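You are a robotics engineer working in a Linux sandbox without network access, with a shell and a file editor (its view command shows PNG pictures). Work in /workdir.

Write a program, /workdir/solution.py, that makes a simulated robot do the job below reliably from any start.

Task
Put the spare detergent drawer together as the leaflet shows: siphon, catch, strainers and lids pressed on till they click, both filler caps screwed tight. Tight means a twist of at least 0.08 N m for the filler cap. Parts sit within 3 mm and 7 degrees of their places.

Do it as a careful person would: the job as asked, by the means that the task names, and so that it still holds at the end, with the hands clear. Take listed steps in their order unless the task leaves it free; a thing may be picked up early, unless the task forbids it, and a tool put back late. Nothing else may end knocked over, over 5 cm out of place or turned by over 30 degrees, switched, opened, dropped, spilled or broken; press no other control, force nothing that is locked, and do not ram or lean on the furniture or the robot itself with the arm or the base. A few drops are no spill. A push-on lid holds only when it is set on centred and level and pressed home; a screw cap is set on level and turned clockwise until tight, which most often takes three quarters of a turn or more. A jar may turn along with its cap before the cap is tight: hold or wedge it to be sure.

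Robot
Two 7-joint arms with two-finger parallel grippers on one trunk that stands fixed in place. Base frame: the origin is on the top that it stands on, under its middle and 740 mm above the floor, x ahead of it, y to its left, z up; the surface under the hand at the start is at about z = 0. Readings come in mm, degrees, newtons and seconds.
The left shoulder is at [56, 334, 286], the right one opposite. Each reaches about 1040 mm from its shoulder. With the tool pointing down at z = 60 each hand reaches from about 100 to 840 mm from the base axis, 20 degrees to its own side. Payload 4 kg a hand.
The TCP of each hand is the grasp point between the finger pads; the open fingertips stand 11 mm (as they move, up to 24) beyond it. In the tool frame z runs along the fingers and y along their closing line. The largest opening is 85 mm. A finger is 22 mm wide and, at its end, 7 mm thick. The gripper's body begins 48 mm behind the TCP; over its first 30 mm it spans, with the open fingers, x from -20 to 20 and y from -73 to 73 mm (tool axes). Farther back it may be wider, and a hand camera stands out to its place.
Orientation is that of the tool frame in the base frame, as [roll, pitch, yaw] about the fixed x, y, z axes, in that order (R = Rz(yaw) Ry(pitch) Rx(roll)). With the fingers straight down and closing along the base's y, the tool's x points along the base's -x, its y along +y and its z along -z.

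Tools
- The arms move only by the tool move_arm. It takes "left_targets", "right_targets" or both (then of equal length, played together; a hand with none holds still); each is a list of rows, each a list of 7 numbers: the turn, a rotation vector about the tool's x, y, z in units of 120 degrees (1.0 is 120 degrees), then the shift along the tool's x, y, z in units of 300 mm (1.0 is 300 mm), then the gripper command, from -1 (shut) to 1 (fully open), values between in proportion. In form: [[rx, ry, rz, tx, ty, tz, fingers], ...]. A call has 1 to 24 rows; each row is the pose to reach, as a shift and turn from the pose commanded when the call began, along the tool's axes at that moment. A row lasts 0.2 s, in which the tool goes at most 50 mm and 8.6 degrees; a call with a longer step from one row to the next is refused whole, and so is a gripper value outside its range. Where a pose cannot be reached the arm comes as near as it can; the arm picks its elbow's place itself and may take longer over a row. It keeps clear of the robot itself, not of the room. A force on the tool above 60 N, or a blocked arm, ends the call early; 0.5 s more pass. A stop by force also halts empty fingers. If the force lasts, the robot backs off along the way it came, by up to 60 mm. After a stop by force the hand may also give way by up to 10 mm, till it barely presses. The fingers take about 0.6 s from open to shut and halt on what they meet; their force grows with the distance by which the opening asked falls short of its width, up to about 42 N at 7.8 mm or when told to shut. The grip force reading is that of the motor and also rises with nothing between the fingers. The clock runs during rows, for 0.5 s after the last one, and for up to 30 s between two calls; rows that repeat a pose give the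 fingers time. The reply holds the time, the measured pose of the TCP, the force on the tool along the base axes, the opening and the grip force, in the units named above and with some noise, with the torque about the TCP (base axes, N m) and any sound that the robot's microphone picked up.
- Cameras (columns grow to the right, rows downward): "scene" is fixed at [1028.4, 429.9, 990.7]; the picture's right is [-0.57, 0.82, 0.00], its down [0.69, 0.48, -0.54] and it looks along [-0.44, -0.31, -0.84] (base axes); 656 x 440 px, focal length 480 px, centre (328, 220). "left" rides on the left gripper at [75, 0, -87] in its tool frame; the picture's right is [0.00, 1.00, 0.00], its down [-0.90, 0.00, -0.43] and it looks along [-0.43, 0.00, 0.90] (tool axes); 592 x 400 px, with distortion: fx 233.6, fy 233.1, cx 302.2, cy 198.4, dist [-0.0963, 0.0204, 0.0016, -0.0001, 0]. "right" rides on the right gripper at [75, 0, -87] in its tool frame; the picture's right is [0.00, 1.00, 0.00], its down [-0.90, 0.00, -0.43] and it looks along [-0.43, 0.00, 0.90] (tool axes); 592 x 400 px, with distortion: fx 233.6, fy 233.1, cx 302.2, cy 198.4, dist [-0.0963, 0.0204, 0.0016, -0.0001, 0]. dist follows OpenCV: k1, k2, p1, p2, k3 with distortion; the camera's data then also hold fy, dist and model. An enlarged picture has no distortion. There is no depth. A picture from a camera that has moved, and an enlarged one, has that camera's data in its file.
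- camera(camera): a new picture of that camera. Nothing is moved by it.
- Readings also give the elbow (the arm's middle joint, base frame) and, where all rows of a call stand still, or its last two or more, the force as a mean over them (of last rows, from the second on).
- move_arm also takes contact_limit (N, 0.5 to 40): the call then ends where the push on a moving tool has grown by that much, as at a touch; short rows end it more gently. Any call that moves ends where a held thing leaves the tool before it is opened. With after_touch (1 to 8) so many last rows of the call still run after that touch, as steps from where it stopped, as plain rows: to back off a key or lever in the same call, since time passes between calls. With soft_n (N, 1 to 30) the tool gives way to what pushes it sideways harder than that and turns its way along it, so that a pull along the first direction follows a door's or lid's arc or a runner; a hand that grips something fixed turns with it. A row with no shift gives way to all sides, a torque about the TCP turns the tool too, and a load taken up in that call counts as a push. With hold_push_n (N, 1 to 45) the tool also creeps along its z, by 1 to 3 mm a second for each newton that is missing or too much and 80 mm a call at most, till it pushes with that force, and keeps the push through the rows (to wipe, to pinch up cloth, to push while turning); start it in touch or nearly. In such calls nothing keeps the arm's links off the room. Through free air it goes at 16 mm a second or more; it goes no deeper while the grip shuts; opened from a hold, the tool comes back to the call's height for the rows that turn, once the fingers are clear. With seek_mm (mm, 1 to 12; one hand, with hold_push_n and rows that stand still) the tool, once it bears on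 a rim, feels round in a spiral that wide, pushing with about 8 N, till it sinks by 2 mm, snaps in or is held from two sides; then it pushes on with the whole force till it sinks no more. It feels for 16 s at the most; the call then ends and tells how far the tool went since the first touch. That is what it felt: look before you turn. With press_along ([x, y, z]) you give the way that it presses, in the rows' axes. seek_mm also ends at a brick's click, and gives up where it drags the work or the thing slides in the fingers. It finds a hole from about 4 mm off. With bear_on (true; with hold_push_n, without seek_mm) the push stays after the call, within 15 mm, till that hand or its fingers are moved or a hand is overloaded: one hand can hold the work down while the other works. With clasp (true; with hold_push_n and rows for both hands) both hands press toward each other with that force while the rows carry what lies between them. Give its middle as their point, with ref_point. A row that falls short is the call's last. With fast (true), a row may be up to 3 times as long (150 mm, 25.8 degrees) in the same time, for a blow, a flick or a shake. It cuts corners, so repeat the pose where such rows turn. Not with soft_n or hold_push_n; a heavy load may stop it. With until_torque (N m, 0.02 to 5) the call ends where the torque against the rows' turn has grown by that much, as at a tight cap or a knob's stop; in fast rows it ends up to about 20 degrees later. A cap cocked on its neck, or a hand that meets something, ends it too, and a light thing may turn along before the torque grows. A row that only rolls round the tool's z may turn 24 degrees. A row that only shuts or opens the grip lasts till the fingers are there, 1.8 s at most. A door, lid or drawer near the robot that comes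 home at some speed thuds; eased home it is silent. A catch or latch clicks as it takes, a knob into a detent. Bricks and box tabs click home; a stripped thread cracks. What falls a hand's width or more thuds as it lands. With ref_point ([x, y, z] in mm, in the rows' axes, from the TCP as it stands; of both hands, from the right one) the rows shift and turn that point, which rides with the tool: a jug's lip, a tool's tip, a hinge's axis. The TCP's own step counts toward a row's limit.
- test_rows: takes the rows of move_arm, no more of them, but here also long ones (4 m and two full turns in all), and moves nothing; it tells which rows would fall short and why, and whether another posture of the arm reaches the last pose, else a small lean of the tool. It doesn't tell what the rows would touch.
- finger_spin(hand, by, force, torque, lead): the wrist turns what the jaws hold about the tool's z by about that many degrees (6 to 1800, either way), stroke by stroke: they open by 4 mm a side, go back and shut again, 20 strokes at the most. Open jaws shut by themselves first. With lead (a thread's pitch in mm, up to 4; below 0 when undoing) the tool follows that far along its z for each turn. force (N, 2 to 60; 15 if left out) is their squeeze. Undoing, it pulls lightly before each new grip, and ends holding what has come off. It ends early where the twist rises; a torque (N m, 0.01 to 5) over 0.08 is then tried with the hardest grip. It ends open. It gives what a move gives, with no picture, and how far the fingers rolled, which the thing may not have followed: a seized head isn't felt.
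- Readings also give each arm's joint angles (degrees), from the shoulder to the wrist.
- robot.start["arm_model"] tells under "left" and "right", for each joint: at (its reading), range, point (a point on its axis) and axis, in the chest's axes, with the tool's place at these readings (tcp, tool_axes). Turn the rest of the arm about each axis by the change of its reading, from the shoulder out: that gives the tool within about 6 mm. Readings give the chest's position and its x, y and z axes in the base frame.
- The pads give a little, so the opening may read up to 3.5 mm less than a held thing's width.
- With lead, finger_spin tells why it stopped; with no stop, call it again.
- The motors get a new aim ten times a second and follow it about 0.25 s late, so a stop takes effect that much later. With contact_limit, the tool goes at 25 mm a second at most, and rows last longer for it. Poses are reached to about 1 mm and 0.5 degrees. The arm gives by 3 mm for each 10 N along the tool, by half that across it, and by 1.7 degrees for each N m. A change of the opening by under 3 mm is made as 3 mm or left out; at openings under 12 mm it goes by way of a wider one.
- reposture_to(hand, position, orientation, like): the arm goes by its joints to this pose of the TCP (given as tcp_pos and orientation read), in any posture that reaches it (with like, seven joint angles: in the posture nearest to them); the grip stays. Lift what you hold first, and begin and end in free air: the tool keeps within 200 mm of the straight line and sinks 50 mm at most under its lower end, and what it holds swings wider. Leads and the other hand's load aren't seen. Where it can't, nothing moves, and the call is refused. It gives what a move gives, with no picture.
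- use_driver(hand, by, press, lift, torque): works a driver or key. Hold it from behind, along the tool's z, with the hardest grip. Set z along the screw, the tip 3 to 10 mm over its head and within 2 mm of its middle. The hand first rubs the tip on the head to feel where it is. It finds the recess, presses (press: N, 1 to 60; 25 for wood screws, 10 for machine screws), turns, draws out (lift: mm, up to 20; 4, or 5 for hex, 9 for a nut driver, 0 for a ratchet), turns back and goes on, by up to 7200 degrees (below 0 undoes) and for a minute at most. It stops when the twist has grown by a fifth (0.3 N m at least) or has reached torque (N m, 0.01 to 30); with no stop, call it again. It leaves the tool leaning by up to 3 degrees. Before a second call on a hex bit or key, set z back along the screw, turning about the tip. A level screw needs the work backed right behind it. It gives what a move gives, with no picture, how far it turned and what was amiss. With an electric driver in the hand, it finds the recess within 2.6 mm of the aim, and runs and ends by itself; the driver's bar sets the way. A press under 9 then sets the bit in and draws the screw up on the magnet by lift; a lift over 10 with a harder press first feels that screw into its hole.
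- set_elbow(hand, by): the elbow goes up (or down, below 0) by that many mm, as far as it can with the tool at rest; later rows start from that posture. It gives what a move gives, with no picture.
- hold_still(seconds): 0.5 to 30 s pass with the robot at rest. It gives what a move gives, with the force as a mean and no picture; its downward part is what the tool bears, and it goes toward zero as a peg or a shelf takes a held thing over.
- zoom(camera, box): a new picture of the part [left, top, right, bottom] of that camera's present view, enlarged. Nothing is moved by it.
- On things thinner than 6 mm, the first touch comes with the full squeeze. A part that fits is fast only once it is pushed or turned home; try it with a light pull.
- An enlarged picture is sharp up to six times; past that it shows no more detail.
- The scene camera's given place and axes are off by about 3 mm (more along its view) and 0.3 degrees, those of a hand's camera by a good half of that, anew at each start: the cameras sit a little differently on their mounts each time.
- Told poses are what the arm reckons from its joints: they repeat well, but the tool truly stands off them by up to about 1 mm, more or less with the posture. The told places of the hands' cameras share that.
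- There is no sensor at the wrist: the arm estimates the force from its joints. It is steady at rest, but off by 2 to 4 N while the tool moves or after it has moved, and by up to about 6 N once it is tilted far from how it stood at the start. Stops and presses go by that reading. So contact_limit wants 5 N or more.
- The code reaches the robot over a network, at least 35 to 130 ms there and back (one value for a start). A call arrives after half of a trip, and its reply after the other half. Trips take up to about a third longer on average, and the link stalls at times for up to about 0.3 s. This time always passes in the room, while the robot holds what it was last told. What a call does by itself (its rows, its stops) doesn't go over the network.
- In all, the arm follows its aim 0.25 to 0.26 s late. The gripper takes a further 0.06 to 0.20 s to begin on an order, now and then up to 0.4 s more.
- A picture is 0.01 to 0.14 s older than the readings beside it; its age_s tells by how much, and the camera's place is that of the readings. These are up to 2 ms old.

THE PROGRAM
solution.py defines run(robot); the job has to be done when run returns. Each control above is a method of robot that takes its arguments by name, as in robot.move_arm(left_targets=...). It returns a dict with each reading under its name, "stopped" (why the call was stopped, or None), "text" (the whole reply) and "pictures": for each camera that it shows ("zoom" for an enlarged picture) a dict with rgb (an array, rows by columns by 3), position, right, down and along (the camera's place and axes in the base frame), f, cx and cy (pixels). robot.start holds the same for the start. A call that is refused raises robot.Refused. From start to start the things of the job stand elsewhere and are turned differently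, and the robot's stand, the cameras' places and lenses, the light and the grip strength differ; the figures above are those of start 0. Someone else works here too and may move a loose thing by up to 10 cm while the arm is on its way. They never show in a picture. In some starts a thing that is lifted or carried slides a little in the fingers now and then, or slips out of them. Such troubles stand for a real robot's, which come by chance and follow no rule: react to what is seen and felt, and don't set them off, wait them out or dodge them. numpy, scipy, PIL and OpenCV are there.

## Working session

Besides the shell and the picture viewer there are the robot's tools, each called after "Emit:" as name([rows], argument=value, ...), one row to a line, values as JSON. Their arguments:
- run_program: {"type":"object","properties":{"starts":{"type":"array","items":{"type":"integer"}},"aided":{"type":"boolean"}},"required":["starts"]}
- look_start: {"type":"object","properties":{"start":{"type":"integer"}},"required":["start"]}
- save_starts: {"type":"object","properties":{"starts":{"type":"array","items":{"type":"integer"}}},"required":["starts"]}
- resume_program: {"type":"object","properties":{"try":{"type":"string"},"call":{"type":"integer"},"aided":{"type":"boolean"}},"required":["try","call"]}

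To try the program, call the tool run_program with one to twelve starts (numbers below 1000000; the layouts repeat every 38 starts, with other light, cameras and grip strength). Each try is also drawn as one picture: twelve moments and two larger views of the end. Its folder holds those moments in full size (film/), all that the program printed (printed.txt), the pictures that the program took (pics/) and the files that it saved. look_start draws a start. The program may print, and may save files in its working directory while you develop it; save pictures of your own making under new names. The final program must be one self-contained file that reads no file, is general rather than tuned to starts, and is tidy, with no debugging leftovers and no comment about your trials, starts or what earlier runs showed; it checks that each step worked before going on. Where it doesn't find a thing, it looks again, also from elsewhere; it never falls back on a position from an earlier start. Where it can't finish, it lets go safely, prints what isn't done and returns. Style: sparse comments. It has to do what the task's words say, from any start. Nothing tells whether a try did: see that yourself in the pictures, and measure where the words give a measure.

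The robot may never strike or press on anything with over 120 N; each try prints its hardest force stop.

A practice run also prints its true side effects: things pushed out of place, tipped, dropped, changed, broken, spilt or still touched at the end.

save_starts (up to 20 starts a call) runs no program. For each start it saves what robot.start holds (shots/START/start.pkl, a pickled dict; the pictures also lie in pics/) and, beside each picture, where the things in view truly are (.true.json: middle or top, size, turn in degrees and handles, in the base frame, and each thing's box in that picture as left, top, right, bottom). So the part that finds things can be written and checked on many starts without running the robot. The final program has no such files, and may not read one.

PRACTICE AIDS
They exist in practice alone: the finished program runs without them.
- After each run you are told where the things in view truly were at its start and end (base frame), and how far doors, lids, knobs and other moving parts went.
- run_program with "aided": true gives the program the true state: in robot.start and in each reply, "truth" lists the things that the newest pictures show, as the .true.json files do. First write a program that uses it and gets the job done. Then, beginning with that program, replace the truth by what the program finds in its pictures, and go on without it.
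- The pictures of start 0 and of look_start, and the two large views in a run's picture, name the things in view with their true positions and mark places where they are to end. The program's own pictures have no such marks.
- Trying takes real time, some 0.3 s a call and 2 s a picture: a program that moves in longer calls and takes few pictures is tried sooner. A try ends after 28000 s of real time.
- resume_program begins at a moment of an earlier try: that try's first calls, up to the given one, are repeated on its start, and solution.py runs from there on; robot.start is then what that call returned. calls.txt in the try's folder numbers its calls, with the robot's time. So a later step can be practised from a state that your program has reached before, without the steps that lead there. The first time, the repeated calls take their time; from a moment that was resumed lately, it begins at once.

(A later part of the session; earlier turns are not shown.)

```bash
cd /workdir && cat > t26.py <<'EOF'
exec(open('/workdir/dev/rescan.py').read().split("if __name__")[0])
def ring(T,view,a,b,others,z=0,mode=0):
    pairs=apply(T,np.stack([circle(a,z),circle(b,z)],1)); ok=view.sees(pairs[:,0],others)&view.sees(pairs[:,1],others)
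    if ok.sum()<12: return np.nan
    l=np.log(view.colours(view.project(pairs[ok])[0],1).sum(-1)+20); d=l[:,0]-l[:,1]
    return np.median(d) if mode==0 else np.median(np.abs(d))
def go(i):
    c=CASES[i]; job,hand,part,views,t=setup(c)
    if t is None or t['tilt'] not in(0,180) or t['centre'][2]>10: return
    v=hand.look(np.array(t['centre'])+CORNERS*(25,25,10))
    if not v.inside(v.project(np.array([t['centre']]))[0],20).all(): return
    part.forget(); out=[]
    k=part.kind; k.shape=part.shape=Shape([lathe([(34, 0), (34, 12.8), (31.4, 16)])], [(circle(24.3, 0), -Z)], 2)
    F=[job.measure(part,[v],spread((3,3,.2),(.2,.2,0)),shifted(r,np.r_[t['centre'][:2],0])) for r in k.rests[:2]]
    o=job.room.screens([part]); T=F[1].T
    return t['tilt'],i,F[0].score,F[1].score,ring(T,v,29,20,o),ring(T,v,28,21,o,0,1),ring(T,v,27,22,o),ring(T,v,27,22,o,0,1),v.f/np.linalg.norm(v.eye-t['centre'])
from multiprocessing import Pool
with Pool(2) as P: R=[r for r in P.map(go,[i for i,c in enumerate(CASES) if c['part'].startswith('filler')]) if r]
for r in sorted(R): print(r[0],r[1],' '.join('%.2f'%x for x in r[2:]),end=' | ')
EOF
export OPENBLAS_NUM_THREADS=1; time python3 t26.py
```

```text
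0 96 0.66 0.64 nan nan nan nan 0.41 | 0 97 0.56 0.37 -0.06 0.03 -0.01 0.02 2.40 | 0 98 0.55 0.47 0.00 0.02 -0.00 0.01 2.22 | 0 148 0.63 0.42 -0.00 0.01 -0.00 0.00 2.66 | 0 149 0.53 0.52 -0.00 0.00 -0.00 0.00 2.87 | 0 150 0.53 0.48 -0.05 0.04 -0.03 0.03 4.23 | 0 196 0.60 0.44 -0.00 0.00 -0.00 0.00 3.41 | 0 197 0.37 0.47 0.00 0.00 0.00 0.00 3.68 | 0 198 0.40 0.54 0.03 0.03 0.01 0.02 5.57 | 0 199 0.60 0.55 -0.00 0.00 -0.00 0.00 2.44 | 0 200 0.49 0.47 0.01 0.03 0.00 0.02 4.31 | 0 201 0.52 0.50 -0.00 0.00 0.00 0.00 3.11 | 0 202 0.55 0.53 -0.02 0.01 -0.00 0.01 4.64 | 0 320 0.65 0.55 0.01 0.01 0.01 0.01 2.10 | 0 321 0.42 0.41 -0.01 0.02 -0.00 0.01 2.74 | 0 322 0.38 0.35 -0.00 0.01 -0.00 0.01 3.39 | 0 323 0.46 0.53 0.03 0.03 0.02 0.02 5.39 | 0 325 0.48 0.43 -0.00 0.00 -0.00 0.00 2.56 | 0 326 0.50 0.48 -0.00 0.00 -0.00 0.00 3.74 | 0 327 0.61 0.52 -0.01 0.01 -0.00 0.00 5.43 | 0 468 0.00 0.00 nan nan nan nan 0.31 | 180 47 0.39 0.46 0.79 0.65 0.58 0.58 3.39 | 180 48 0.45 0.53 0.78 0.89 0.56 0.56 3.50 | 180 49 0.39 0.51 0.72 0.73 0.51 0.51 5.80 | 180 86 0.57 0.60 0.73 0.67 0.59 0.59 2.27 | 180 87 0.46 0.76 0.58 0.71 0.81 0.81 2.32 | 180 88 0.30 0.54 0.86 0.86 0.81 0.81 4.08 | 180 89 0.46 0.75 0.50 0.64 0.75 0.75 2.42 | 180 90 0.32 0.57 0.81 0.80 0.74 0.74 4.58 | 180 91 0.47 0.74 0.49 0.62 0.75 0.75 2.42 | 180 92 0.31 0.56 0.83 0.84 0.75 0.75 4.56 | 180 93 0.45 0.74 0.52 0.68 0.82 0.82 2.42 | 180 94 0.32 0.55 0.82 0.84 0.76 0.76 4.59 | 180 95 0.47 0.74 0.50 0.66 0.79 0.79 2.42 | 180 138 0.44 0.53 1.01 0.87 0.69 0.69 2.88 | 180 139 0.49 0.73 0.98 1.07 0.97 0.97 2.40 | 180 140 0.35 0.53 0.99 0.94 0.69 0.69 4.11 | 180 141 0.44 0.53 0.92 0.97 0.83 0.83 3.50 | 180 142 0.39 0.46 0.78 0.77 0.49 0.49 4.17 | 180 143 0.43 0.55 0.93 0.99 0.87 0.87 3.51 | 180 144 0.43 0.47 0.81 0.79 0.50 0.50 4.20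 | 180 145 0.44 0.56 0.92 1.03 0.89 0.89 3.52 | 180 146 0.42 0.46 0.82 0.82 0.51 0.51 4.19 | 180 147 0.43 0.54 0.94 1.00 0.77 0.77 3.53 | 180 203 0.57 0.57 0.84 0.75 0.62 0.62 2.61 | 180 204 0.45 0.52 1.12 1.00 0.79 0.79 2.15 | 180 237 0.45 0.60 0.65 0.82 0.68 0.68 2.78 | 180 282 0.49 0.57 0.40 0.40 0.38 0.38 2.34 | 180 283 0.36 0.49 0.68 0.69 0.56 0.56 3.74 | 180 284 0.42 0.54 0.78 0.73 0.62 0.62 3.06 | 180 285 0.40 0.54 0.77 0.74 0.69 0.69 3.79 | 180 286 0.38 0.56 0.77 0.76 0.72 0.72 3.80 | 180 287 0.33 0.56 0.72 0.70 0.57 0.57 5.51 | 180 288 0.44 0.57 0.52 0.50 0.47 0.47 2.96 | 180 368 0.47 0.54 0.93 0.85 0.78 0.78 2.45 | 180 369 0.50 0.67 0.85 0.87 0.79 0.79 2.45 | 180 370 0.38 0.46 0.76 0.69 0.50 0.50 3.95 | 180 371 0.50 0.61 0.57 0.73 0.67 0.67 2.85 | 180 372 0.47 0.48 0.69 0.68 0.58 0.58 4.72 | 180 373 0.50 0.62 0.55 0.75 0.74 0.74 2.84 | 180 374 0.47 0.49 0.74 0.67 0.60 0.60 4.68 | 180 375 0.50 0.62 0.58 0.72 0.69 0.69 2.84 | 180 376 0.48 0.49 0.74 0.65 0.57 0.57 4.69 | 180 377 0.50 0.61 0.61 0.76 0.70 0.70 2.84 | 180 413 0.51 0.56 1.09 1.01 0.82 0.82 2.83 | 180 414 0.46 0.55 0.99 0.92 0.76 0.76 2.88 | 180 415 0.37 0.48 0.97 0.90 0.65 0.65 4.29 | 180 416 0.38 0.53 0.42 0.42 0.40 0.40 3.73 | 180 417 0.32 0.50 0.47 0.52 0.49 0.49 5.45 | 180 418 0.39 0.56 0.41 0.41 0.40 0.40 3.10 | 180 419 0.32 0.52 0.55 0.55 0.56 0.56 4.68 | 180 420 0.36 0.51 0.41 0.43 0.41 0.41 3.74 | 180 421 0.34 0.49 0.51 0.52 0.54 0.54 5.41 | 180 422 0.41 0.60 0.48 0.47 0.44 0.44 2.79 | 180 423 0.60 0.55 0.42 0.40 0.37 0.37 2.51 | 180 424 0.41 0.50 0.91 0.78 0.64 0.64 3.78 | 180 425 0.47 0.55 0.84 0.67 0.56 0.56 5.38 | 180 426 0.44 0.59 0.51 0.50 0.47 0.47 3.12 | 180 427 0.49 0.59 0.47 0.44 0.40 0.40 2.57 | 180 428 0.46 0.62 0.47 0.48 0.44 0.44 3.04 | 180 429 0.40 0.56 0.46 0.45 0.43 0.43 3.79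 | 180 522 0.57 0.60 0.61 0.57 0.53 0.53 2.56 | 180 523 0.45 0.50 0.94 0.87 0.70 0.70 2.91 | 180 524 0.46 0.54 1.09 0.95 0.76 0.76 2.83 | 180 525 0.42 0.46 1.09 0.89 0.61 0.61 4.25 | 180 526 0.45 0.61 0.64 0.66 0.60 0.60 2.80 | 180 527 0.41 0.53 0.50 0.45 0.39 0.39 4.30 | 180 528 0.45 0.62 0.62 0.65 0.61 0.61 2.80 | 180 529 0.42 0.54 0.52 0.49 0.41 0.41 4.30 | 180 530 0.46 0.62 0.63 0.65 0.62 0.62 2.80 | 180 531 0.50 0.64 0.75 0.83 0.79 0.79 2.81 | 
real	0m21.959s
user	0m41.480s
sys	0m0.627s
```

```bash
cd /workdir && cat dev/sub.py && python3 - <<'EOF'
import sys; sys.path.insert(0,'/workdir/dev')
from sub import *
sub('src/b_parts.py',
"zones=(), coloured=None, mouth=None):","zones=(), coloured=None, mouth=None, waist=None):",
"np.r_[0, 0, 0, np.pi * Y], shape.middle)","np.r_[0, 0, 0, np.pi * Y], waist * Z if waist else shape.middle)",
"""(((8, 21), 130, (0, 10.5)), Z, X, (10,), places[1:], 5, 30)])""","""(((8, 21), 130, (0, 10.5)), Z, X, (10,), places[1:], 5, 30)], mouth=(circle(20.5, 22.5), circle(9, 22.5)), waist=8.5)""",
"circle(25.5, 0)","circle(24.3, 0)",
"(-Z, (0, -62, 14), Y)","(-Z, (0, -62, 14), (0, 22, -1))",
"(-7, 0, -3)","(-2, 0, -1)")
between('src/h_sight.py',"    def reversed_fit(","    def calibrate(",'''    def is_reversed(self, thing, found, views):
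        """Whether a thing's mouth is not at the end where a fit has it."""
        if thing.kind.mouth is None or found.score < 0.3:
            return False
        own, other = (hollowness(thing.kind, T, views[0], self.room.screens([thing]))
                      for T in (found.T, found.T @ thing.kind.flip))
        return own < 0.1 or other > (0.25 if thing.tumbled else 0.35)

    def settled(self, thing, T, eye):
        """The nearest way to lie on the table, or on what is underneath, in the same line of sight."""
        middle, turns = apply(T, thing.shape.middle), (T @ thing.kind.symmetries)[:, :3, :3]
        rest, R = max(itertools.product(thing.kind.rests, turns), key=lambda pair: pair[0][2, :3] @ pair[1][2])
        R = aligned(R @ rest[2, :3], Z) @ R
        levels = np.arange(0, max(lowest(thing.shape.boxes.at(T))[0], 0) + 6, 0.25)
        inside = balls(middle * (1, 1, 0) + levels[:, None, None] * Z, 0).gap(self.room.obstacles(thing, clutter=False)) < 0
        height = levels[inside].max(initial=0) + apply(rest, thing.shape.middle)[2]
        return pose(R, middle + (height - middle[2]) * (eye - middle) / (eye - middle)[2] - R @ thing.shape.middle)

    def locate(self, thing, views, start, doubt, **options):
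        """Fit a thing that lies near a pose; one that has tumbled may also lean on other things."""
        shift = doubt * probe_depth(thing.kind)
        flat = spread((shift, shift, 0.2), (0.2, 0.2, 50 * shift / thing.shape.reach))
        fits = [self.measure(thing, views, flat, start, **options)]
        if not thing.tumbled:
            return fits[0]
        fits += [self.measure(thing, views, spread((shift, shift, lean), 1.5 * lean), start) for lean in (2, 9)]
        fits.sort(key=lambda found: -found.score)
        lying = self.measure(thing, views, flat, self.settled(thing, fits[0].T, views[0].eye))
        for found in fits:
            boxes = thing.shape.boxes.at(found.T)
            leans = -8 < boxes.gap(self.room.obstacles(thing))[0] < 3 and lowest(boxes)[0] > -5
            if leans and found.score > lying.score + 0.08 + 0.1 * (np.abs(found.T - lying.T)[2] < (0.15, 0.15, 0.15, 5)).all():
                return found
        return lying

    def identify(self, thing, views, start, doubt=1.3, **options):
        """Measure a thing that lies near a pose, and rate the result by edges and colour."""
        found = self.locate(thing, views, start, doubt, **options)
        if self.is_reversed(thing, found, views):
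            found = self.locate(thing, views, found.T @ thing.kind.flip, 0.6)
            found.score *= 0.5 if self.is_reversed(thing, found, views) else 1
        found.worth = found.score * stands_out(thing.kind, found.T, views, self.room.screens([thing]))
        return found

''')
between('src/h_sight.py',"    def note_hold(","    def built(",'''    def note_hold(self, part, found, views):
        part.put(found.T, part.base)
        if self.is_reversed(part, found, views):
            part.put(self.measure(part, views, spread(0.5, 0.3), found.T @ part.kind.flip).T, part.base)
            part.gripped = part.local
            raise Trouble(f'the {part.name} is the other way round')

''')
EOF
grep -n "reversed_fit" -r src dev/*.py; sed -i 's/ids=\[i for i,c in enumerate(CASES) if len(sys.argv)<3 or c\[.part.\].startswith(tuple(sys.argv\[2:\]))\]/ids=[i for i,c in enumerate(CASES) if len(sys.argv)<3 or str(i) in sys.argv[2:] or c["part"].startswith(tuple(sys.argv[2:]))]/' dev/rescan.py
sed -i 's/round(r\[4\],2))/float(round(r[4],2)))/' dev/rescore.py
export OPENBLAS_NUM_THREADS=1; (time python3 dev/rescan.py /tmp/r1.pkl 24 68 69 99 101 102 103 114 122 155 175 176 218 219 220 222 223 244 273 274 282 283 305 306 307 320 345 346 347 349 350 360 361 367 413 414 423 438 457 458 459 460 483 484 488 489 506 507 522 523 524 209 211 159 162 ) 2>&1 | grep real; python3 dev/rescore.py /tmp/r1.pkl 1
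```

```text
def sub(p,*pairs):
    s=open(p).read()
    for a,b in zip(pairs[::2],pairs[1::2]):
        assert a in s,(p,a); s=s.replace(a,b)
    open(p,'w').write(s)
def between(p,a,b,new):
    s=open(p).read(); i=s.index(a); j=s.index(b,i) if b else len(s); open(p,'w').write(s[:i]+new+s[j:])
real	3m10.658s
68 158 s tank ([-1, -1, 0], 180, 0.75) 0 | 99 158 s drawer  ([-15, -4, 27], 25, 0.66) 87 | 101 158 t drawer  ([-11, 7, 48], 45, 0.43) 87 | 102 158 s drawer  ([-2, -1, 11], 91, 0.54) 87 | 103 158 t drawer  LOST 87 | 122 162 s straine ([-4, 0, 0], 180, 0.29) 180 | 159 164 s powder  LOST 42 | 162 164 s powder  ([1, -4, 14], 17, 0.2) 42 | 209 168 t powder  LOST 0 | 211 168 t powder  LOST 0 | 218 168 s tank ([-1, -4, -2], 154, 0.84) 38 | 219 168 t tank ([3, 1, -2], 118, 1.7) 38 | 222 168 t tank ([3, -1, 5], 37, 0.75) 38 | 223 168 t tank ([0, -4, 6], 93, 0.65) 38 | 305 170 s tank ([5, 3, 0], 106, 0.9) 71 | 306 170 t tank ([-22, 7, 1], 88, 0.56) 71 | 307 170 t tank ([-2, 1, -1], 110, 0.62) 71 | 320 170 s filler  ([-7, 4, 9], 90, 0.47) 0 | 345 172 s tank ([-3, 6, -5], 97, 0.6) 69 | 346 172 t tank ([-5, 2, 9], 85, 1.05) 69 | 347 172 t tank ([-4, 1, 17], 79, 1.41) 69 | 349 172 t tank LOST 0 | 350 172 t tank ([61, -106, 0], 180, 0.34) 0 | 438 175 s release ([0, -1, 0], 95, 0.68) 63 | 457 175 s lid LOST 0 | 458 175 s lid LOST 0 | 459 175 s lid LOST 0 | 460 175 t lid ([4, 1, 7], 169, 0.38) 0 | 483 177 t tank ([-6, -2, 0], 156, 0.9) 23 | 488 177 t tank ([8, -12, 37], 178, 0.57) 43 | 489 177 t tank ([-42, -1, 11], 91, 0.67) 43 | 506 178 s tank ([-4, 1, -1], 94, 0.81) 15 | 
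tank           good 8 rough 1 wrong 15 lost 1
drawer front   good 1 rough 0 wrong 3 lost 1
strainer       good 0 rough 1 wrong 0 lost 0
powder flap    good 0 rough 0 wrong 1 lost 3
release catch  good 1 rough 0 wrong 1 lost 0
lid            good 5 rough 0 wrong 1 lost 3
filler cap     good 8 rough 0 wrong 1 lost 0
all [23  2 22  8] time 6.4
```

```bash
cd /workdir && export OPENBLAS_NUM_THREADS=1; python3 dev/showcase.py fit 68 99 102 103 218 219 305 320 345 349 438 457 460 483 488 506 209 162
```

```text
(no output)
```

View /workdir/v/c.png

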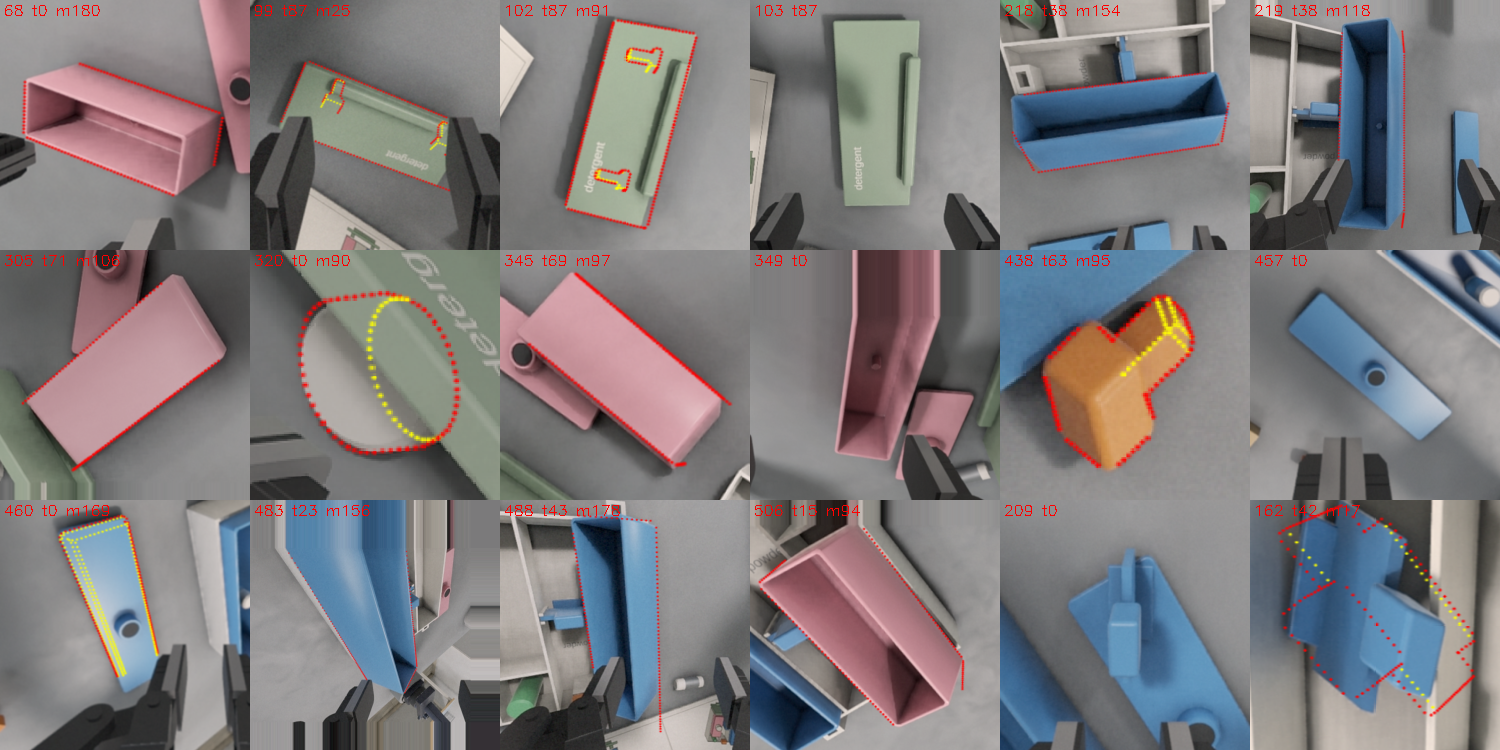

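```bash
cd /workdir && cat > t25.py <<'EOF'
exec(open('/workdir/dev/rescan.py').read().split("if __name__")[0])
_i=Sight.identify
def m(self,thing,views,start,*a,**k):
    F=_i(self,thing,views,start,*a,**k); d=apply(F.T,thing.shape.middle)-t['centre']
    if np.linalg.norm(d)<60: print('  from %.0f %s to %.0f s=%.2f w=%.2f L=%.0f'%(tilt_of(start),np.round(apply(start,thing.shape.middle)-t['centre']),tilt_of(F.T),F.score,F.worth,F.length),np.round(d),'h %.2f %.2f'%tuple(hollowness(thing.kind,T,views[0],self.room.screens([thing])) for T in (F.T,F.T@thing.kind.flip)) if thing.kind.mouth is not None else '')
    return F
Sight.identify=m
for a in sys.argv[1:]:
    c=CASES[int(a)]; job,hand,part,views,t=setup(c); print(a,part.name,t['tilt'],len(views))
    if c['step']=='search' and part.known and part.trust>0.4: part.forget()
    job.scan(hand,views[0],[part])
EOF
python3 - <<'EOF'
import sys; sys.path.insert(0,'/workdir/dev')
from sub import *
sub('src/c_vision.py','''and what share of the edges is in sight."""

    def __init__(self, T, score=0.0, seen=0.0):
        self.T, self.score, self.seen, self.worth = T, score, seen, 0.0''','''their length and their share of all its edges."""

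    def __init__(self, T, score=0.0, length=0.0, seen=0.0):
        self.T, self.score, self.length, self.seen, self.worth = T, score, length, seen, 0.0''',
"score, edges.length.sum() / edges.whole)","score, edges.length.sum(), edges.length.sum() / edges.whole)")
EOF
export OPENBLAS_NUM_THREADS=1; python3 t25.py 457 103 102 438
```

```text
457 detergent lid 0 7
  from 180 [ 1. -4.  0.] to 0 s=0.65 w=0.55 L=786 [ 1. -1.  0.] h 0.93 nan
  from 0 [ 1. -4.  0.] to 0 s=0.66 w=0.55 L=787 [ 1. -1.  0.] h 0.93 nan
  from 139 [10. -4.  5.] to 139 s=0.30 w=0.24 L=1301 [ 7. -4.  5.] h nan 0.16
  from 139 [ 1. -4.  5.] to 0 s=0.65 w=0.55 L=786 [ 1. -1.  0.] h 0.93 nan
  from 0 [10. -4. 25.] to 0 s=0.66 w=0.55 L=786 [ 1. -1.  0.] h 0.95 nan
  from 139 [10. -4. 30.] to 139 s=0.30 w=0.24 L=1301 [ 7. -4.  5.] h nan 0.15
  from 139 [ 20. -13.  30.] to 0 s=0.66 w=0.56 L=786 [ 1. -1.  0.] h 0.94 nan
103 drawer front 87 9
  from 93 [-2. -1. 12.] to 87 s=0.64 w=0.64 L=366 [-4. -1. -0.] 
  from 93 [-2. -1. 12.] to 87 s=0.87 w=0.87 L=374 [-2. -0. -0.] 
  from 103 [-3.  1. -6.] to 103 s=0.32 w=0.26 L=647 [ 2. -1. -6.] 
  from 87 [-3.  1.  0.] to 87 s=0.64 w=0.64 L=366 [-4. -1. -0.] 
  from 87 [-3.  1.  0.] to 87 s=0.87 w=0.87 L=374 [-2. -0. -0.] 
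  from 103 [-3.  1. -6.] to 103 s=0.35 w=0.27 L=634 [-0. -2. -6.] 
  from 0 [15. 19. 17.] to 0 s=0.42 w=0.13 L=559 [13. 20. 17.] 
  from 0 [-31.  10.  17.] to 0 s=0.25 w=0.09 L=460 [-30.   4.  17.] 
  from 103 [-3.  1. 19.] to 103 s=0.32 w=0.26 L=647 [ 2. -1. -6.] 
  from 103 [-3.  1. 19.] to 103 s=0.35 w=0.27 L=634 [-0. -1. -6.] 
  from 87 [-3.  1. 25.] to 87 s=0.64 w=0.64 L=366 [-4. -1. -0.] 
  from 87 [-3.  1. 25.] to 87 s=0.87 w=0.87 L=374 [-2. -0. -0.] 
  from 103 [-3. 10. 39.] to 103 s=0.35 w=0.29 L=644 [ 2. -2. -6.] 
  from 103 [-3. 10. 39.] to 103 s=0.37 w=0.32 L=634 [-0. -1. -6.] 
  from 87 [-3. 10. 45.] to 87 s=0.89 w=0.89 L=374 [-2. -0.  0.] 
  from 87 [-3. -8. 45.] to 87 s=0.64 w=0.64 L=368 [-4. -1. -0.] 
  from 103 [-3. 10. 60.] to 103 s=0.35 w=0.29 L=644 [ 2. -2. -6.] 
  from 103 [-3. 10. 60.] to 103 s=0.37 w=0.32 L=634 [-0. -1. -6.] 
  from 87 [-3. 19. 66.] to 87 s=0.60 w=0.30 L=275 [-16.  44.   0.] 
102 drawer front 87 9
  from 103 [-3.  1. -6.] to 103 s=0.30 w=0.19 L=729 [-7. -2. -6.] 
  from 87 [-3.  1.  0.] to 87 s=0.63 w=0.63 L=467 [-3. -0.  0.] 
  from 87 [-3.  1.  0.] to 87 s=0.88 w=0.88 L=473 [-2. -0. -0.] 
  from 103 [-3.  1. -6.] to 103 s=0.37 w=0.32 L=709 [-2. -0. -6.] 
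  from 0 [-22.  -8.  17.] to 0 s=0.31 w=0.09 L=625 [-23. -11.  17.] 
  from 0 [-22.   1.  17.] to 0 s=0.25 w=0.02 L=492 [-22. -16.  17.] 
  from 103 [-3.  1. 19.] to 103 s=0.37 w=0.32 L=709 [-2. -0. -6.] 
  from 103 [-3.  1. 19.] to 91 s=0.54 w=0.54 L=718 [-2. -1. 11.] 
  from 87 [-3.  1. 25.] to 87 s=0.63 w=0.63 L=467 [-3. -0.  0.] 
  from 87 [ 6.  1. 25.] to 87 s=0.89 w=0.89 L=473 [-2. -0. -0.] 
  from 103 [ 6. 10. 39.] to 103 s=0.37 w=0.32 L=709 [-2. -0. -6.] 
  from 103 [-3. 10. 39.] to 103 s=0.30 w=0.19 L=729 [-7. -2. -6.] 
  from 87 [ 6. 10. 45.] to 87 s=0.89 w=0.89 L=473 [-2. -0. -0.] 
  from 87 [-3. 10. 45.] to 87 s=0.63 w=0.63 L=467 [-3. -0.  0.] 
  from 103 [ 6.  1. 60.] to 103 s=0.37 w=0.32 L=709 [-2. -0. -6.] 
  from 103 [-3. 19. 60.] to 103 s=0.31 w=0.25 L=722 [-6. -1. -6.] 
  from 87 [ 6.  1. 66.] to 87 s=0.87 w=0.87 L=473 [-2. -0. -0.] 
438 release catch 63 5
  from 72 [ 1.  2. -5.] to 72 s=0.45 w=0.45 L=128 [-0.  1. -5.] 
  from 90 [-2. -2. -0.] to 95 s=0.68 w=0.68 L=133 [-0. -1. -0.] 
  from 90 [ 1.  2. -4.] to 90 s=0.41 w=0.35 L=133 [ 1.  1. -4.] 
  from 180 [1. 2. 3.] to 180 s=0.34 w=0.07 L=138 [ 2. -2.  3.] 
  from 63 [-2.  2. -1.] to 70 s=0.54 w=0.34 L=129 [ 1. -1.  1.] 
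  from 180 [5. 2. 3.] to 180 s=0.32 w=0.11 L=158 [5. 5. 3.] 
  from 72 [ 5.  6. -5.] to 72 s=0.37 w=0.13 L=103 [ 6.  5. -5.] 
  from 180 [5. 2. 3.] to 156 s=0.36 w=0.16 L=138 [4. 0. 7.] 
  from 180 [9. 2. 3.] to 180 s=0.32 w=0.12 L=158 [10.  3.  3.] 
  from 63 [ 5.  6. -1.] to 63 s=0.47 w=0.17 L=98 [ 6.  7. -1.] 
```

```bash
cd /workdir && cat > t27.py <<'EOF'
exec(open('/workdir/dev/rescan.py').read().split("if __name__")[0])
for a in sys.argv[1:]:
    c=CASES[int(a)]; job,hand,part,views,t=setup(c); print(a,t)
    for o in job.things:
        if o.known and o is not part and np.linalg.norm(o.middle-t['centre'])<110: print('  ',o.name,o.middle,o.trust,o.fast)
    print('  ',[(x['name'],x['centre']) for x in c['truth'][0] if np.linalg.norm(np.array(x['centre'])-t['centre'])<110])
EOF
python3 t27.py 457 103
```

```text
457 {'name': 'detergent tank lid', 'centre': [358.0, 276.0, 11.0], 'size': [50.0, 192.0, 22.0], 'yaw': -93.0, 'tilt': 0, 'foot_top_z': [0.0, 23.0]}
   filler cap of the detergent lid [440.5 252.1   8. ] 0.5412452557738269 False
   [('detergent tank lid', [358.0, 276.0, 11.0])]
103 {'name': 'drawer front', 'centre': [406.0, -280.0, 20.0], 'size': [180.0, 40.0, 74.0], 'yaw': -72.0, 'tilt': 87, 'foot_top_z': [-2.0, 42.0]}
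   [('drawer front', [406.0, -280.0, 20.0])]
```

```bash
cd /workdir && cat >> t27.py <<'EOF'
    T=pose(turn(Z,t['yaw']+90*0),np.r_[t['centre'][:2],0])@part.kind.rests[0 if t['tilt']==0 else 2]
    print([ (round(float(part.shape.boxes.at(T).gap(b)[0]),1)) for b in (job.room.fixtures,job.leaflet.shape.boxes.at(job.leaflet.T,6),job.room.obstacles(part,clutter=False))], job.leaflet.T[:3,3],[x for x in c['truth'][0] if x['name']=='leaflet'])
    for o in job.things:
        if o.known and o is not part and (g:=part.shape.boxes.at(T).gap(o.shape.boxes.at(o.T))[0])<10: print('  gap',o.name,g,o.middle)
EOF
python3 t27.py 457 103 | cut -c1-300
```

```text
457 {'name': 'detergent tank lid', 'centre': [358.0, 276.0, 11.0], 'size': [50.0, 192.0, 22.0], 'yaw': -93.0, 'tilt': 0, 'foot_top_z': [0.0, 23.0]}
   filler cap of the detergent lid [440.5 252.1   8. ] 0.5412452557738269 False
   [('detergent tank lid', [358.0, 276.0, 11.0])]
[20.0, 20.0, -9.5] [644.8  19.5   0. ] [{'name': 'leaflet', 'centre': [644.0, 20.0, 133.0], 'size': [420.0, 193.0, 265.0], 'yaw': -95.0, 'tilt': 0, 'foot_top_z': [0.0, 265.0]}]
  gap filler cap of the detergent lid -9.544479601016526 [440.5 252.1   8. ]
103 {'name': 'drawer front', 'centre': [406.0, -280.0, 20.0], 'size': [180.0, 40.0, 74.0], 'yaw': -72.0, 'tilt': 87, 'foot_top_z': [-2.0, 42.0]}
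   [('drawer front', [406.0, -280.0, 20.0])]
[20.0, 20.0, -12.1] [616.5 -80.8   0. ] [{'name': 'leaflet', 'centre': [614.0, -83.0, 133.0], 'size': [420.0, 193.0, 265.0], 'yaw': -89.0, 'tilt': 0, 'foot_top_z': [0.0, 265.0]}]
  gap tray -12.050804301216658 [ 282.9 -125.8   22.4]
  gap siphon cap 8.954431727182547 [ 367.9 -174.5   36.1]
  gap softener tank 4.225027863490883 [ 269.9 -183.5   33.6]
```

```bash
cd /workdir && grep -n "\.seen" -r src dev/*.py | cut -c1-140; python3 - <<'EOF'
import sys; sys.path.insert(0,'/workdir/dev')
from sub import *
sub('src/c_vision.py','''their length and their share of all its edges."""

    def __init__(self, T, score=0.0, length=0.0, seen=0.0):
        self.T, self.score, self.length, self.seen, self.worth = T, score, length, seen, 0.0''','''and their length against the shape's size."""

    def __init__(self, T, score=0.0, seen=0.0):
        self.T, self.score, self.seen, self.worth = T, score, seen, 0.0''',
"score, edges.length.sum(), edges.length.sum() / edges.whole)","score, edges.length.sum() / (8 * shape.reach))",
"parts, self.whole = [], 0.0\n        about = apply(T, shape.middle)","parts, about = [], apply(T, shape.middle)",
"            self.whole += length.sum()\n","")
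sub('src/h_sight.py',"""                overlap = -kind.shape.boxes.at(found.T).gap(self.room.obstacles(clutter=False))[0]
""","""                knocked = thing and thing.tumbled and found.worth > self.SURE
                others = self.room.obstacles(*(t for t in self.things if knocked and t.kind.tint is not kind.tint), clutter=False)
                overlap = -kind.shape.boxes.at(found.T).gap(others)[0]
""")
EOF
sed -i 's/L=%.0f/L=%.2f/; s/F.length/F.seen/' t25.py
export OPENBLAS_NUM_THREADS=1; (time python3 dev/rescan.py /tmp/r1.pkl 68 99 101 102 103 218 219 220 222 223 305 306 307 345 346 347 349 350 457 458 459 460 483 484 488 489 506 507 392 393 ) 2>&1 | grep real; python3 dev/rescore.py /tmp/r1.pkl 1
```

```text
src/c_vision.py:132:        self.T, self.score, self.length, self.seen, self.worth = T, score, length, seen, 0.0
src/h_sight.py:184:            for found, kind in sorted(fits, key=lambda pair: -pair[0].worth * pair[0].seen ** 0.5):
dev/e8.py:6:    _ROWS.append((thing.name,F.T,F.score,F.worth,F.seen,start,views[0].eye.copy(),_CALLS[0]))
dev/spy.py:21:    log(f'   fit{_N[0]} {who} {th.name[:14] if th else ""} s={F.score:.2f} n={F.seen:.2f} d={d} r={Rotation.from_matrix(F.T[:3
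real	1m44.499s
218 168 s tank ([-1, -4, -2], 154, 0.84) 38 | 219 168 t tank ([3, 1, -2], 118, 1.7) 38 | 222 168 t tank ([3, -1, 5], 37, 0.75) 38 | 223 168 t tank ([0, -7, 9], 85, 1.16) 38 | 305 170 s tank ([5, 3, 0], 106, 0.9) 71 | 306 170 t tank ([11, 7, 2], 88, 0.56) 71 | 307 170 t tank ([-2, 1, -1], 110, 0.62) 71 | 345 172 s tank ([-3, 6, -5], 97, 0.6) 69 | 346 172 t tank ([-5, 2, 9], 85, 1.05) 69 | 347 172 t tank ([-4, 1, 17], 79, 1.41) 69 | 349 172 t tank LOST 0 | 350 172 t tank ([61, -106, 0], 180, 0.34) 0 | 392 173 t tank ([-11, 2, 0], 90, 0.8) 90 | 393 173 t tank ([-10, 2, 0], 90, 1.17) 90 | 460 175 t lid ([4, 1, 7], 169, 0.38) 0 | 483 177 t tank ([-1, 6, 8], 98, 0.89) 23 | 488 177 t tank ([8, -12, 37], 178, 0.57) 43 | 489 177 t tank ([-61, 5, 15], 74, 0.67) 43 | 
tank           good 5 rough 1 wrong 15 lost 1
drawer front   good 4 rough 0 wrong 0 lost 0
lid            good 3 rough 0 wrong 1 lost 0
all [12  1 16  1] time 6.0
```

```bash
cd /workdir && c() { grep -v "hardest press\|cont=\|hold=" | cut -c1-130; }; awk '/DROP siphon/,/FAIL siphon/' runs/037_start157/log.txt | c | head -34; echo; awk '/DROP filler cap of the det/,/FAIL filler/' runs/037_start158/log.txt | c | grep -v "check_\|make_way" | head -50
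```

```text
 309.6 DROP siphon cap from [ 738.  -455.8  110.9] by 24
 312.5   TROUBLE the siphon cap has slipped from the right hand
 312.5 #259 recover siphon cap
 312.5 #259 search
 318.4   fit44 reversed_fit siphon cap s=0.74 n=0.87 d=[0.7 0. -0.1] r=[-0. 0. -0.]
 318.4   fit45 reversed_fit siphon cap s=0.40 n=0.57 d=[0. -0. 0.] r=[0. 0. 0.]
 318.4   fit46 reversed_fit siphon cap s=0.34 n=1.00 d=[0.1 -0.2 0.1] r=[-0.1 0.1 0.1]
 318.4    scan right siphon cap:0.85
 318.4   LIES siphon cap [ 647.7 -465.5   11. ] tilt 90 TRUE ([647.0, -466.0, 11.0], 90, [-3.0, 24.0])
 318.4 #266 take siphon cap cost 14 right
 324.4    scan right siphon cap:+0.83 d=[-0.5 -0.1 -0.1] a=0
 331.6    fit47 low s=0.81 w=0.76 d=[-0.   0.2 -0.2]
 337.3   fit48 check_load siphon cap s=0.79 n=0.82 d=[-0.7 -0. -0.1] r=[0. -0.2 -0. ]
 337.3   fit49 check_load siphon cap s=0.82 n=0.82 d=[-0.8 -0.1 -0.6] r=[0. 0.2 0. ]
 337.3 #281 hand_over siphon cap
 347.0   fit50 check_load siphon cap s=0.79 n=0.82 d=[0.1 0.2 -0.7] r=[0.1 0.3 0.2]
 347.0   fit51 check_load siphon cap s=0.84 n=0.82 d=[-0.3 0.4 -1. ] r=[0. -0.1 0. ]
 352.0   fit52 hand_over siphon cap s=0.73 n=0.95 d=[-0.6 0.9 0. ] r=[-0.2 -0.2 -0.2]
 354.4   fit53 hand_over siphon cap s=0.72 n=0.93 d=[0.4 -0. -0.3] r=[0. -0.1 -0. ]
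 360.6   fit54 check_load siphon cap s=0.65 n=0.98 d=[0.6 -0.9 -0.2] r=[-0.1 0. -0. ]
 360.6   fit55 check_load siphon cap s=0.65 n=0.98 d=[0.6 -0.8 -0.3] r=[-0.1 -0. -0. ]
 360.6 #294 insert siphon cap
 360.6 #294 make_way right
 369.1   fit56 check_load siphon cap s=0.67 n=0.98 d=[1.1 -0.3 0. ] r=[-0.1 -0. -0. ]
 369.1   fit57 check_load siphon cap s=0.67 n=0.98 d=[1.1 -0.2 0.1] r=[-0.1 -0.  0. ]
 369.1   fit58 check_drawer s=0.58 n=0.46 d=[1.3 -1.9 -0.5] r=[-0.1 0.1 -0.2]
 373.2   fit59 check_load siphon cap s=0.66 n=0.98 d=[1.1 -0.3 0. ] r=[-0.1 -0.  0. ]
 373.2   fit60 check_load siphon cap s=0.66 n=0.98 d=[1.1 -0.2 0.1] r=[-0.1 0.  0. ]
 373.2   fit61 check_drawer s=0.57 n=0.35 d=[0.2 0.2 -0.5] r=[-0.1 0.1 -0. ]
 378.9 #307 press left
 394.3 #315 press_on_top left siphon cap
 399.4 #319 press left
 413.4   TROUBLE the siphon cap does not click
 413.4 #326 recover siphon cap

1018.5 DROP filler cap of the detergent lid from [447.9 239.8 107.9] by 92
1022.0   TROUBLE the filler cap of the detergent lid has slipped from the left hand
1022.0 #852 recover filler cap of the detergent lid
1022.0 #852 search
1025.5   fit204 reversed_fit filler cap of s=0.42 n=1.00 d=[0.1 -0.6 -0.5] r=[0. -0. 0.]
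1025.5    scan left filler cap :0.54
1025.5   LIES filler cap o [447.9 111.9   8. ] tilt 180 TRUE ([449.0, 114.0, 8.0], 180, [0.0, 16.0])
1025.5 #867 take filler cap of the detergent lid cost 19 right
1040.9   fit205 reversed_fit filler cap of s=0.65 n=1.00 d=[-0.3 0.1 -0.5] r=[-0. -0. -0.]
1040.9    scan right filler cap :+0.72 d=[ 0.4  2.1 -0. ] a=0
1049.4    fit206 low s=0.59 w=0.59 d=[ 0.2  0.1 -0. ]
1054.3 #889 set_down filler cap of the detergent lid cost 32 right
1070.5   LIES filler cap o [360.  60.   8.] tilt 180 TRUE ([449.0, 114.0, 8.0], 180, [0.0, 16.0])
1070.5 #894 take filler cap of the detergent lid cost 18 right
1072.7   fit210 reversed_fit filler cap of s=0.65 n=1.00 d=[-0.1 0.1 -0.5] r=[0. 0. 0.]
1072.7    scan right filler cap :+0.73 d=[-0.3  0.3 -0. ] a=0
1081.0    fit211 low s=0.63 w=0.63 d=[ 0.   0.1 -0.1]
1085.7 #916 set_down filler cap of the detergent lid cost 31 right
1101.5   LIES filler cap o [360.  60.   8.] tilt 180 TRUE ([361.0, 59.0, 108.0], 180, [100.0, 116.0])
1101.5 #921 take filler cap of the detergent lid cost 18 right
1103.6   fit214 reversed_fit filler cap of s=0.66 n=1.00 d=[-0.1 0.1 -0.6] r=[0. 0. 0.]
1103.6    scan right filler cap :+0.74 d=[-1.1  1.  -0. ] a=0
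1113.0    fit215 low s=0.64 w=0.64 d=[ 0.1  0.1 -0.1]
1118.1 #942 set_down filler cap of the detergent lid cost 32 right
1134.3   LIES filler cap o [360.  60.   8.] tilt 180 TRUE ([360.0, 61.0, 108.0], 180, [100.0, 116.0])
1134.3 #947 take filler cap of the detergent lid cost 18 right
1136.3   fit218 reversed_fit filler cap of s=0.66 n=1.00 d=[-0.2 0.1 -0.5] r=[0. 0. 0.]
1136.3    scan right filler cap :+0.74 d=[-0.3  0.4 -0. ] a=0
1146.1    fit219 low s=0.62 w=0.62 d=[ 0.2 -0.1 -0.1]
1151.0 #967 set_down filler cap of the detergent lid cost 31 right
1167.4   LIES filler cap o [360.  60.   8.] tilt 180 TRUE ([361.0, 59.0, 108.0], 180, [100.0, 116.0])
1167.4 #972 take filler cap of the detergent lid cost 18 right
1169.5   fit223 reversed_fit filler cap of s=0.71 n=1.00 d=[-0.2 0.1 -0.3] r=[0. -0. -0.]
1169.5    scan right filler cap :+0.71 d=[-1.4  1.6 -0.2] a=0
1179.1    fit224 low s=0.62 w=0.62 d=[ 0.3 -0.  -0. ]
1184.2 #993 set_down filler cap of the detergent lid cost 31 right
1201.5   LIES filler cap o [360.  60.   8.] tilt 180 TRUE ([360.0, 61.0, 108.0], 180, [100.0, 117.0])
1201.5 #998 take filler cap of the detergent lid cost 18 right
1204.0   fit228 reversed_fit filler cap of s=0.59 n=1.00 d=[0.4 -0. -0.4] r=[-0.  0.1 -0. ]
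1204.0    scan right filler cap :+0.71 d=[-4.1  1.8 -0. ] a=0
1214.2    fit229 low s=0.62 w=0.62 d=[-0.   0.4 -0.1]
1219.5 #1022 set_down filler cap of the detergent lid cost 31 right
1236.5   LIES filler cap o [360.  60.   8.] tilt 180 TRUE ([357.0, 61.0, 108.0], 180, [100.0, 117.0])
1236.5 #1027 take filler cap of the detergent lid cost 18 right
1238.7   fit233 reversed_fit filler cap of s=0.65 n=1.00 d=[-0.1 0.1 -0.5] r=[0. 0. 0.]
1238.7    scan right filler cap :+0.74 d=[-1.3  1.1 -0. ] a=0
1249.1    fit234 low s=0.64 w=0.64 d=[ 0.2 -0.2 -0.1]
1254.2 #1047 set_down filler cap of the detergent lid cost 32 right
1271.5   LIES filler cap o [360.  60.   8.] tilt 180 TRUE ([360.0, 61.0, 108.0], 180, [100.0, 116.0])
1271.5 #1052 take filler cap of the detergent lid cost 18 right
```

```bash
cd /workdir && c() { grep -v "hardest press\|cont=\|hold=" | cut -c1-120; }; awk '/DROP detergent lid/,/FAIL deter/' runs/037_start169/log.txt | c | head -24; echo; awk '/DROP strainer of the soft/,/FAIL str/' runs/037_start178/log.txt | c | grep -v "check_\|make_way" | head -40
```

```text
 854.6 DROP detergent lid from [606.6 514.3 109.9] by 9
 857.6   TROUBLE the detergent lid has slipped from the left hand
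 857.6 #681 recover detergent lid
 857.6 #681 search
 860.8    scan left detergent l:0.69
 860.8   LIES detergent li [603.5 508.1  11.3] tilt 0 TRUE ([605.0, 509.0, 11.0], 0, [0.0, 23.0])
 860.8 #688 take detergent lid cost 9 left
 871.2    scan left detergent l:+0.76 d=[0.3 0.6 0. ] a=0
 880.1    fit151 low s=0.68 w=0.68 d=[ 0.1  0.1 -0. ]
 884.8   fit152 check_load detergent lid s=0.69 n=0.69 d=[0.2 -0.1 -0. ] r=[0.1 -0.1 0.2]
 884.8   fit153 check_load detergent lid s=0.69 n=0.69 d=[0.3 -0. -0.5] r=[-0.3 0.  0.2]
 884.8 #703 insert detergent lid
 886.7   TROUBLE the detergent lid has slipped from the left hand
 886.7 #704 recover detergent lid
 886.7 #704 search
 888.3    scan left detergent l:0.62
 888.3   LIES detergent li [698.4 509.8  14.4] tilt 3 TRUE ([700.0, 510.0, 11.0], 180, [0.0, 23.0])
 888.3 #715 take detergent lid cost 11 left
 899.0    scan left detergent l:+0.65 d=[-0.1 -0.   2.1] a=4
 909.0    fit154 low s=0.52 w=0.43 d=[ 0.1 -0.4  0. ]
 912.3   TROUBLE the left hand did not arrive: out of reach
 912.3 #730 recover detergent lid
 913.2   LIES detergent li [698.4 509.4  16.4] tilt 1 TRUE ([700.0, 510.0, 11.0], 180, [0.0, 23.0])
 913.2 #731 take detergent lid cost 11 left
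```

```bash
cd /workdir && awk '/#294 insert/,/#326 recover/' runs/037_start157/log.txt | sed "s/{'hardest[^}]*}//" | grep -v "move_arm *$\|reposture_to *$" | cut -c1-130 | head -40; python3 - <<'EOF'
import pickle
d=pickle.load(open('/workdir/runs/037_start157/truth.pkl','rb'))
for k in sorted(d):
    if 295<k<340: print(k,[(t['name'][:9],t['centre'],t['yaw'],t['tilt']) for t in d[k] if t['name'] in('siphon cap','detergent drawer tray')])
EOF
python3 mont.py v/c.png 2 0.7 runs/037_start157/fit059.jpg runs/037_start157/fit061.jpg
```

```text
 360.6 #294 insert siphon cap
 360.6 #294 make_way right
 369.1   fit56 check_load siphon cap s=0.67 n=0.98 d=[1.1 -0.3 0. ] r=[-0.1 -0. -0. ]
 369.1   fit57 check_load siphon cap s=0.67 n=0.98 d=[1.1 -0.2 0.1] r=[-0.1 -0.  0. ]
 369.1   fit58 check_drawer s=0.58 n=0.46 d=[1.3 -1.9 -0.5] r=[-0.1 0.1 -0.2]
 373.2   #301 cont=18 off [ 0.   0.4 41.8] F [-0.6 -0.3  1. ] M [0.16, 0.03, -0.04] o 21.1
 373.2   fit59 check_load siphon cap s=0.66 n=0.98 d=[1.1 -0.3 0. ] r=[-0.1 -0.  0. ]
 373.2   fit60 check_load siphon cap s=0.66 n=0.98 d=[1.1 -0.2 0.1] r=[-0.1 0.  0. ]
 373.2   fit61 check_drawer s=0.57 n=0.35 d=[0.2 0.2 -0.5] r=[-0.1 0.1 -0. ]
 374.9   #305 cont=18 off [-0.7  0.  34. ] F [-1.  -0.4  0.5] M [0.36, 0.13, 0.13] o 21.1
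 376.7   #306 cont=6 off [-0.1  0.1 27.7] F [-1.3  0.1  2. ] M [0.25, 0.01, 0.08] o 21.1
 378.9   #307 cont=8 off [-0.  -0.  -1.4] F [-2.2 -1.   1.9] M [0.33, -0.23, 0.08] o 21.1
 378.9 #307 press left
 380.8   #308 hold=12 off [-0.1  0.1 -1.9] F [-1.6  0.4 12.3] M [0.44, -0.01, -0.03] o 21.1
 382.8   #309 hold=20 off [ 0.2  0.2 -1.9] F [-2.9  2.3 20.1] M [0.6, 0.13, -0.04] o 21.1
 384.8   #310 hold=28 off [ 0.8  0.1 -2. ] F [-3.6  3.7 28.2] M [0.66, 0.25, 0.0] o 21.1
 386.8   #311 hold=36 off [ 1.3  0.  -2.1] F [-2.7  2.4 35.5] M [0.71, 0.19, -0.01] o 21.1
 388.8   #312 hold=45 off [ 1.9  0.1 -2.4] F [-4.6  3.3 45.2] M [0.77, 0.26, 0.08] o 21.7
 392.4   #314 hold=8 off [ 1.6  0.3 -3.4] F [-0.4 -1.2  9.7] M [0.3, -0.13, 0.02] o 21.1
 394.3 #315 press_on_top left siphon cap
 399.4 #319 press left
 401.4   #320 hold=12 off [ 469.5 -214.5   87.8] F [-2.   0.1 12.8] M [0.47, -0.01, 0.02] o 0.0
 403.4   #321 hold=20 off [ 470.3 -215.7   87.7] F [-3.6  1.8 19.7] M [0.36, 0.04, 0.08] o 0.0
 405.3   #322 hold=28 off [ 470.4 -215.8   87.6] F [-4.1  1.9 27.9] M [0.44, 0.0, 0.05] o 0.0
 407.3   #323 hold=36 off [ 470.3 -216.2   87.5] F [-3.3  3.1 36.7] M [0.44, 0.01, -0.02] o 0.0
 409.3   #324 hold=45 off [ 470.4 -216.    87.4] F [-3.5  2.3 45.7] M [0.38, 0.05, -0.01] o 0.0
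 412.0   #325 move_arm stopped in row 8 (left hand): the arm was blocked 
 413.4   #326 hold=8 off [ 475.  -222.3   89.8] F [-2.2  0.   9. ] M [0.47, 0.02, -0.21] o 0.0
 413.4   TROUBLE the siphon cap does not click
 413.4 #326 recover siphon cap
297 [('detergent', [386.0, -205.0, 23.0], 124.0, 0), ('siphon ca', [469.0, -213.0, 128.0], -72.0, 0)]
298 [('detergent', [386.0, -205.0, 23.0], 124.0, 0), ('siphon ca', [469.0, -213.0, 128.0], -72.0, 0)]
299 [('detergent', [386.0, -205.0, 23.0], 124.0, 0), ('siphon ca', [468.0, -213.0, 128.0], -72.0, 0)]
302 [('detergent', [386.0, -205.0, 23.0], 124.0, 0), ('siphon ca', [470.0, -215.0, 78.0], -72.0, 0)]
303 [('detergent', [386.0, -205.0, 23.0], 124.0, 0), ('siphon ca', [470.0, -215.0, 78.0], -72.0, 0)]
304 [('detergent', [386.0, -205.0, 23.0], 124.0, 0), ('siphon ca', [470.0, -215.0, 78.0], -72.0, 0)]
332 [('detergent', [387.0, -206.0, 23.0], 124.0, 0), ('siphon ca', [473.0, -218.0, 34.0], -72.0, 0)]
337 [('detergent', [387.0, -206.0, 23.0], 124.0, 0), ('siphon ca', [472.0, -217.0, 130.0], -72.0, 1)]
339 [('detergent', [387.0, -206.0, 23.0], 124.0, 0), ('siphon ca', [469.0, -214.0, 128.0], -72.0, 0)]
```

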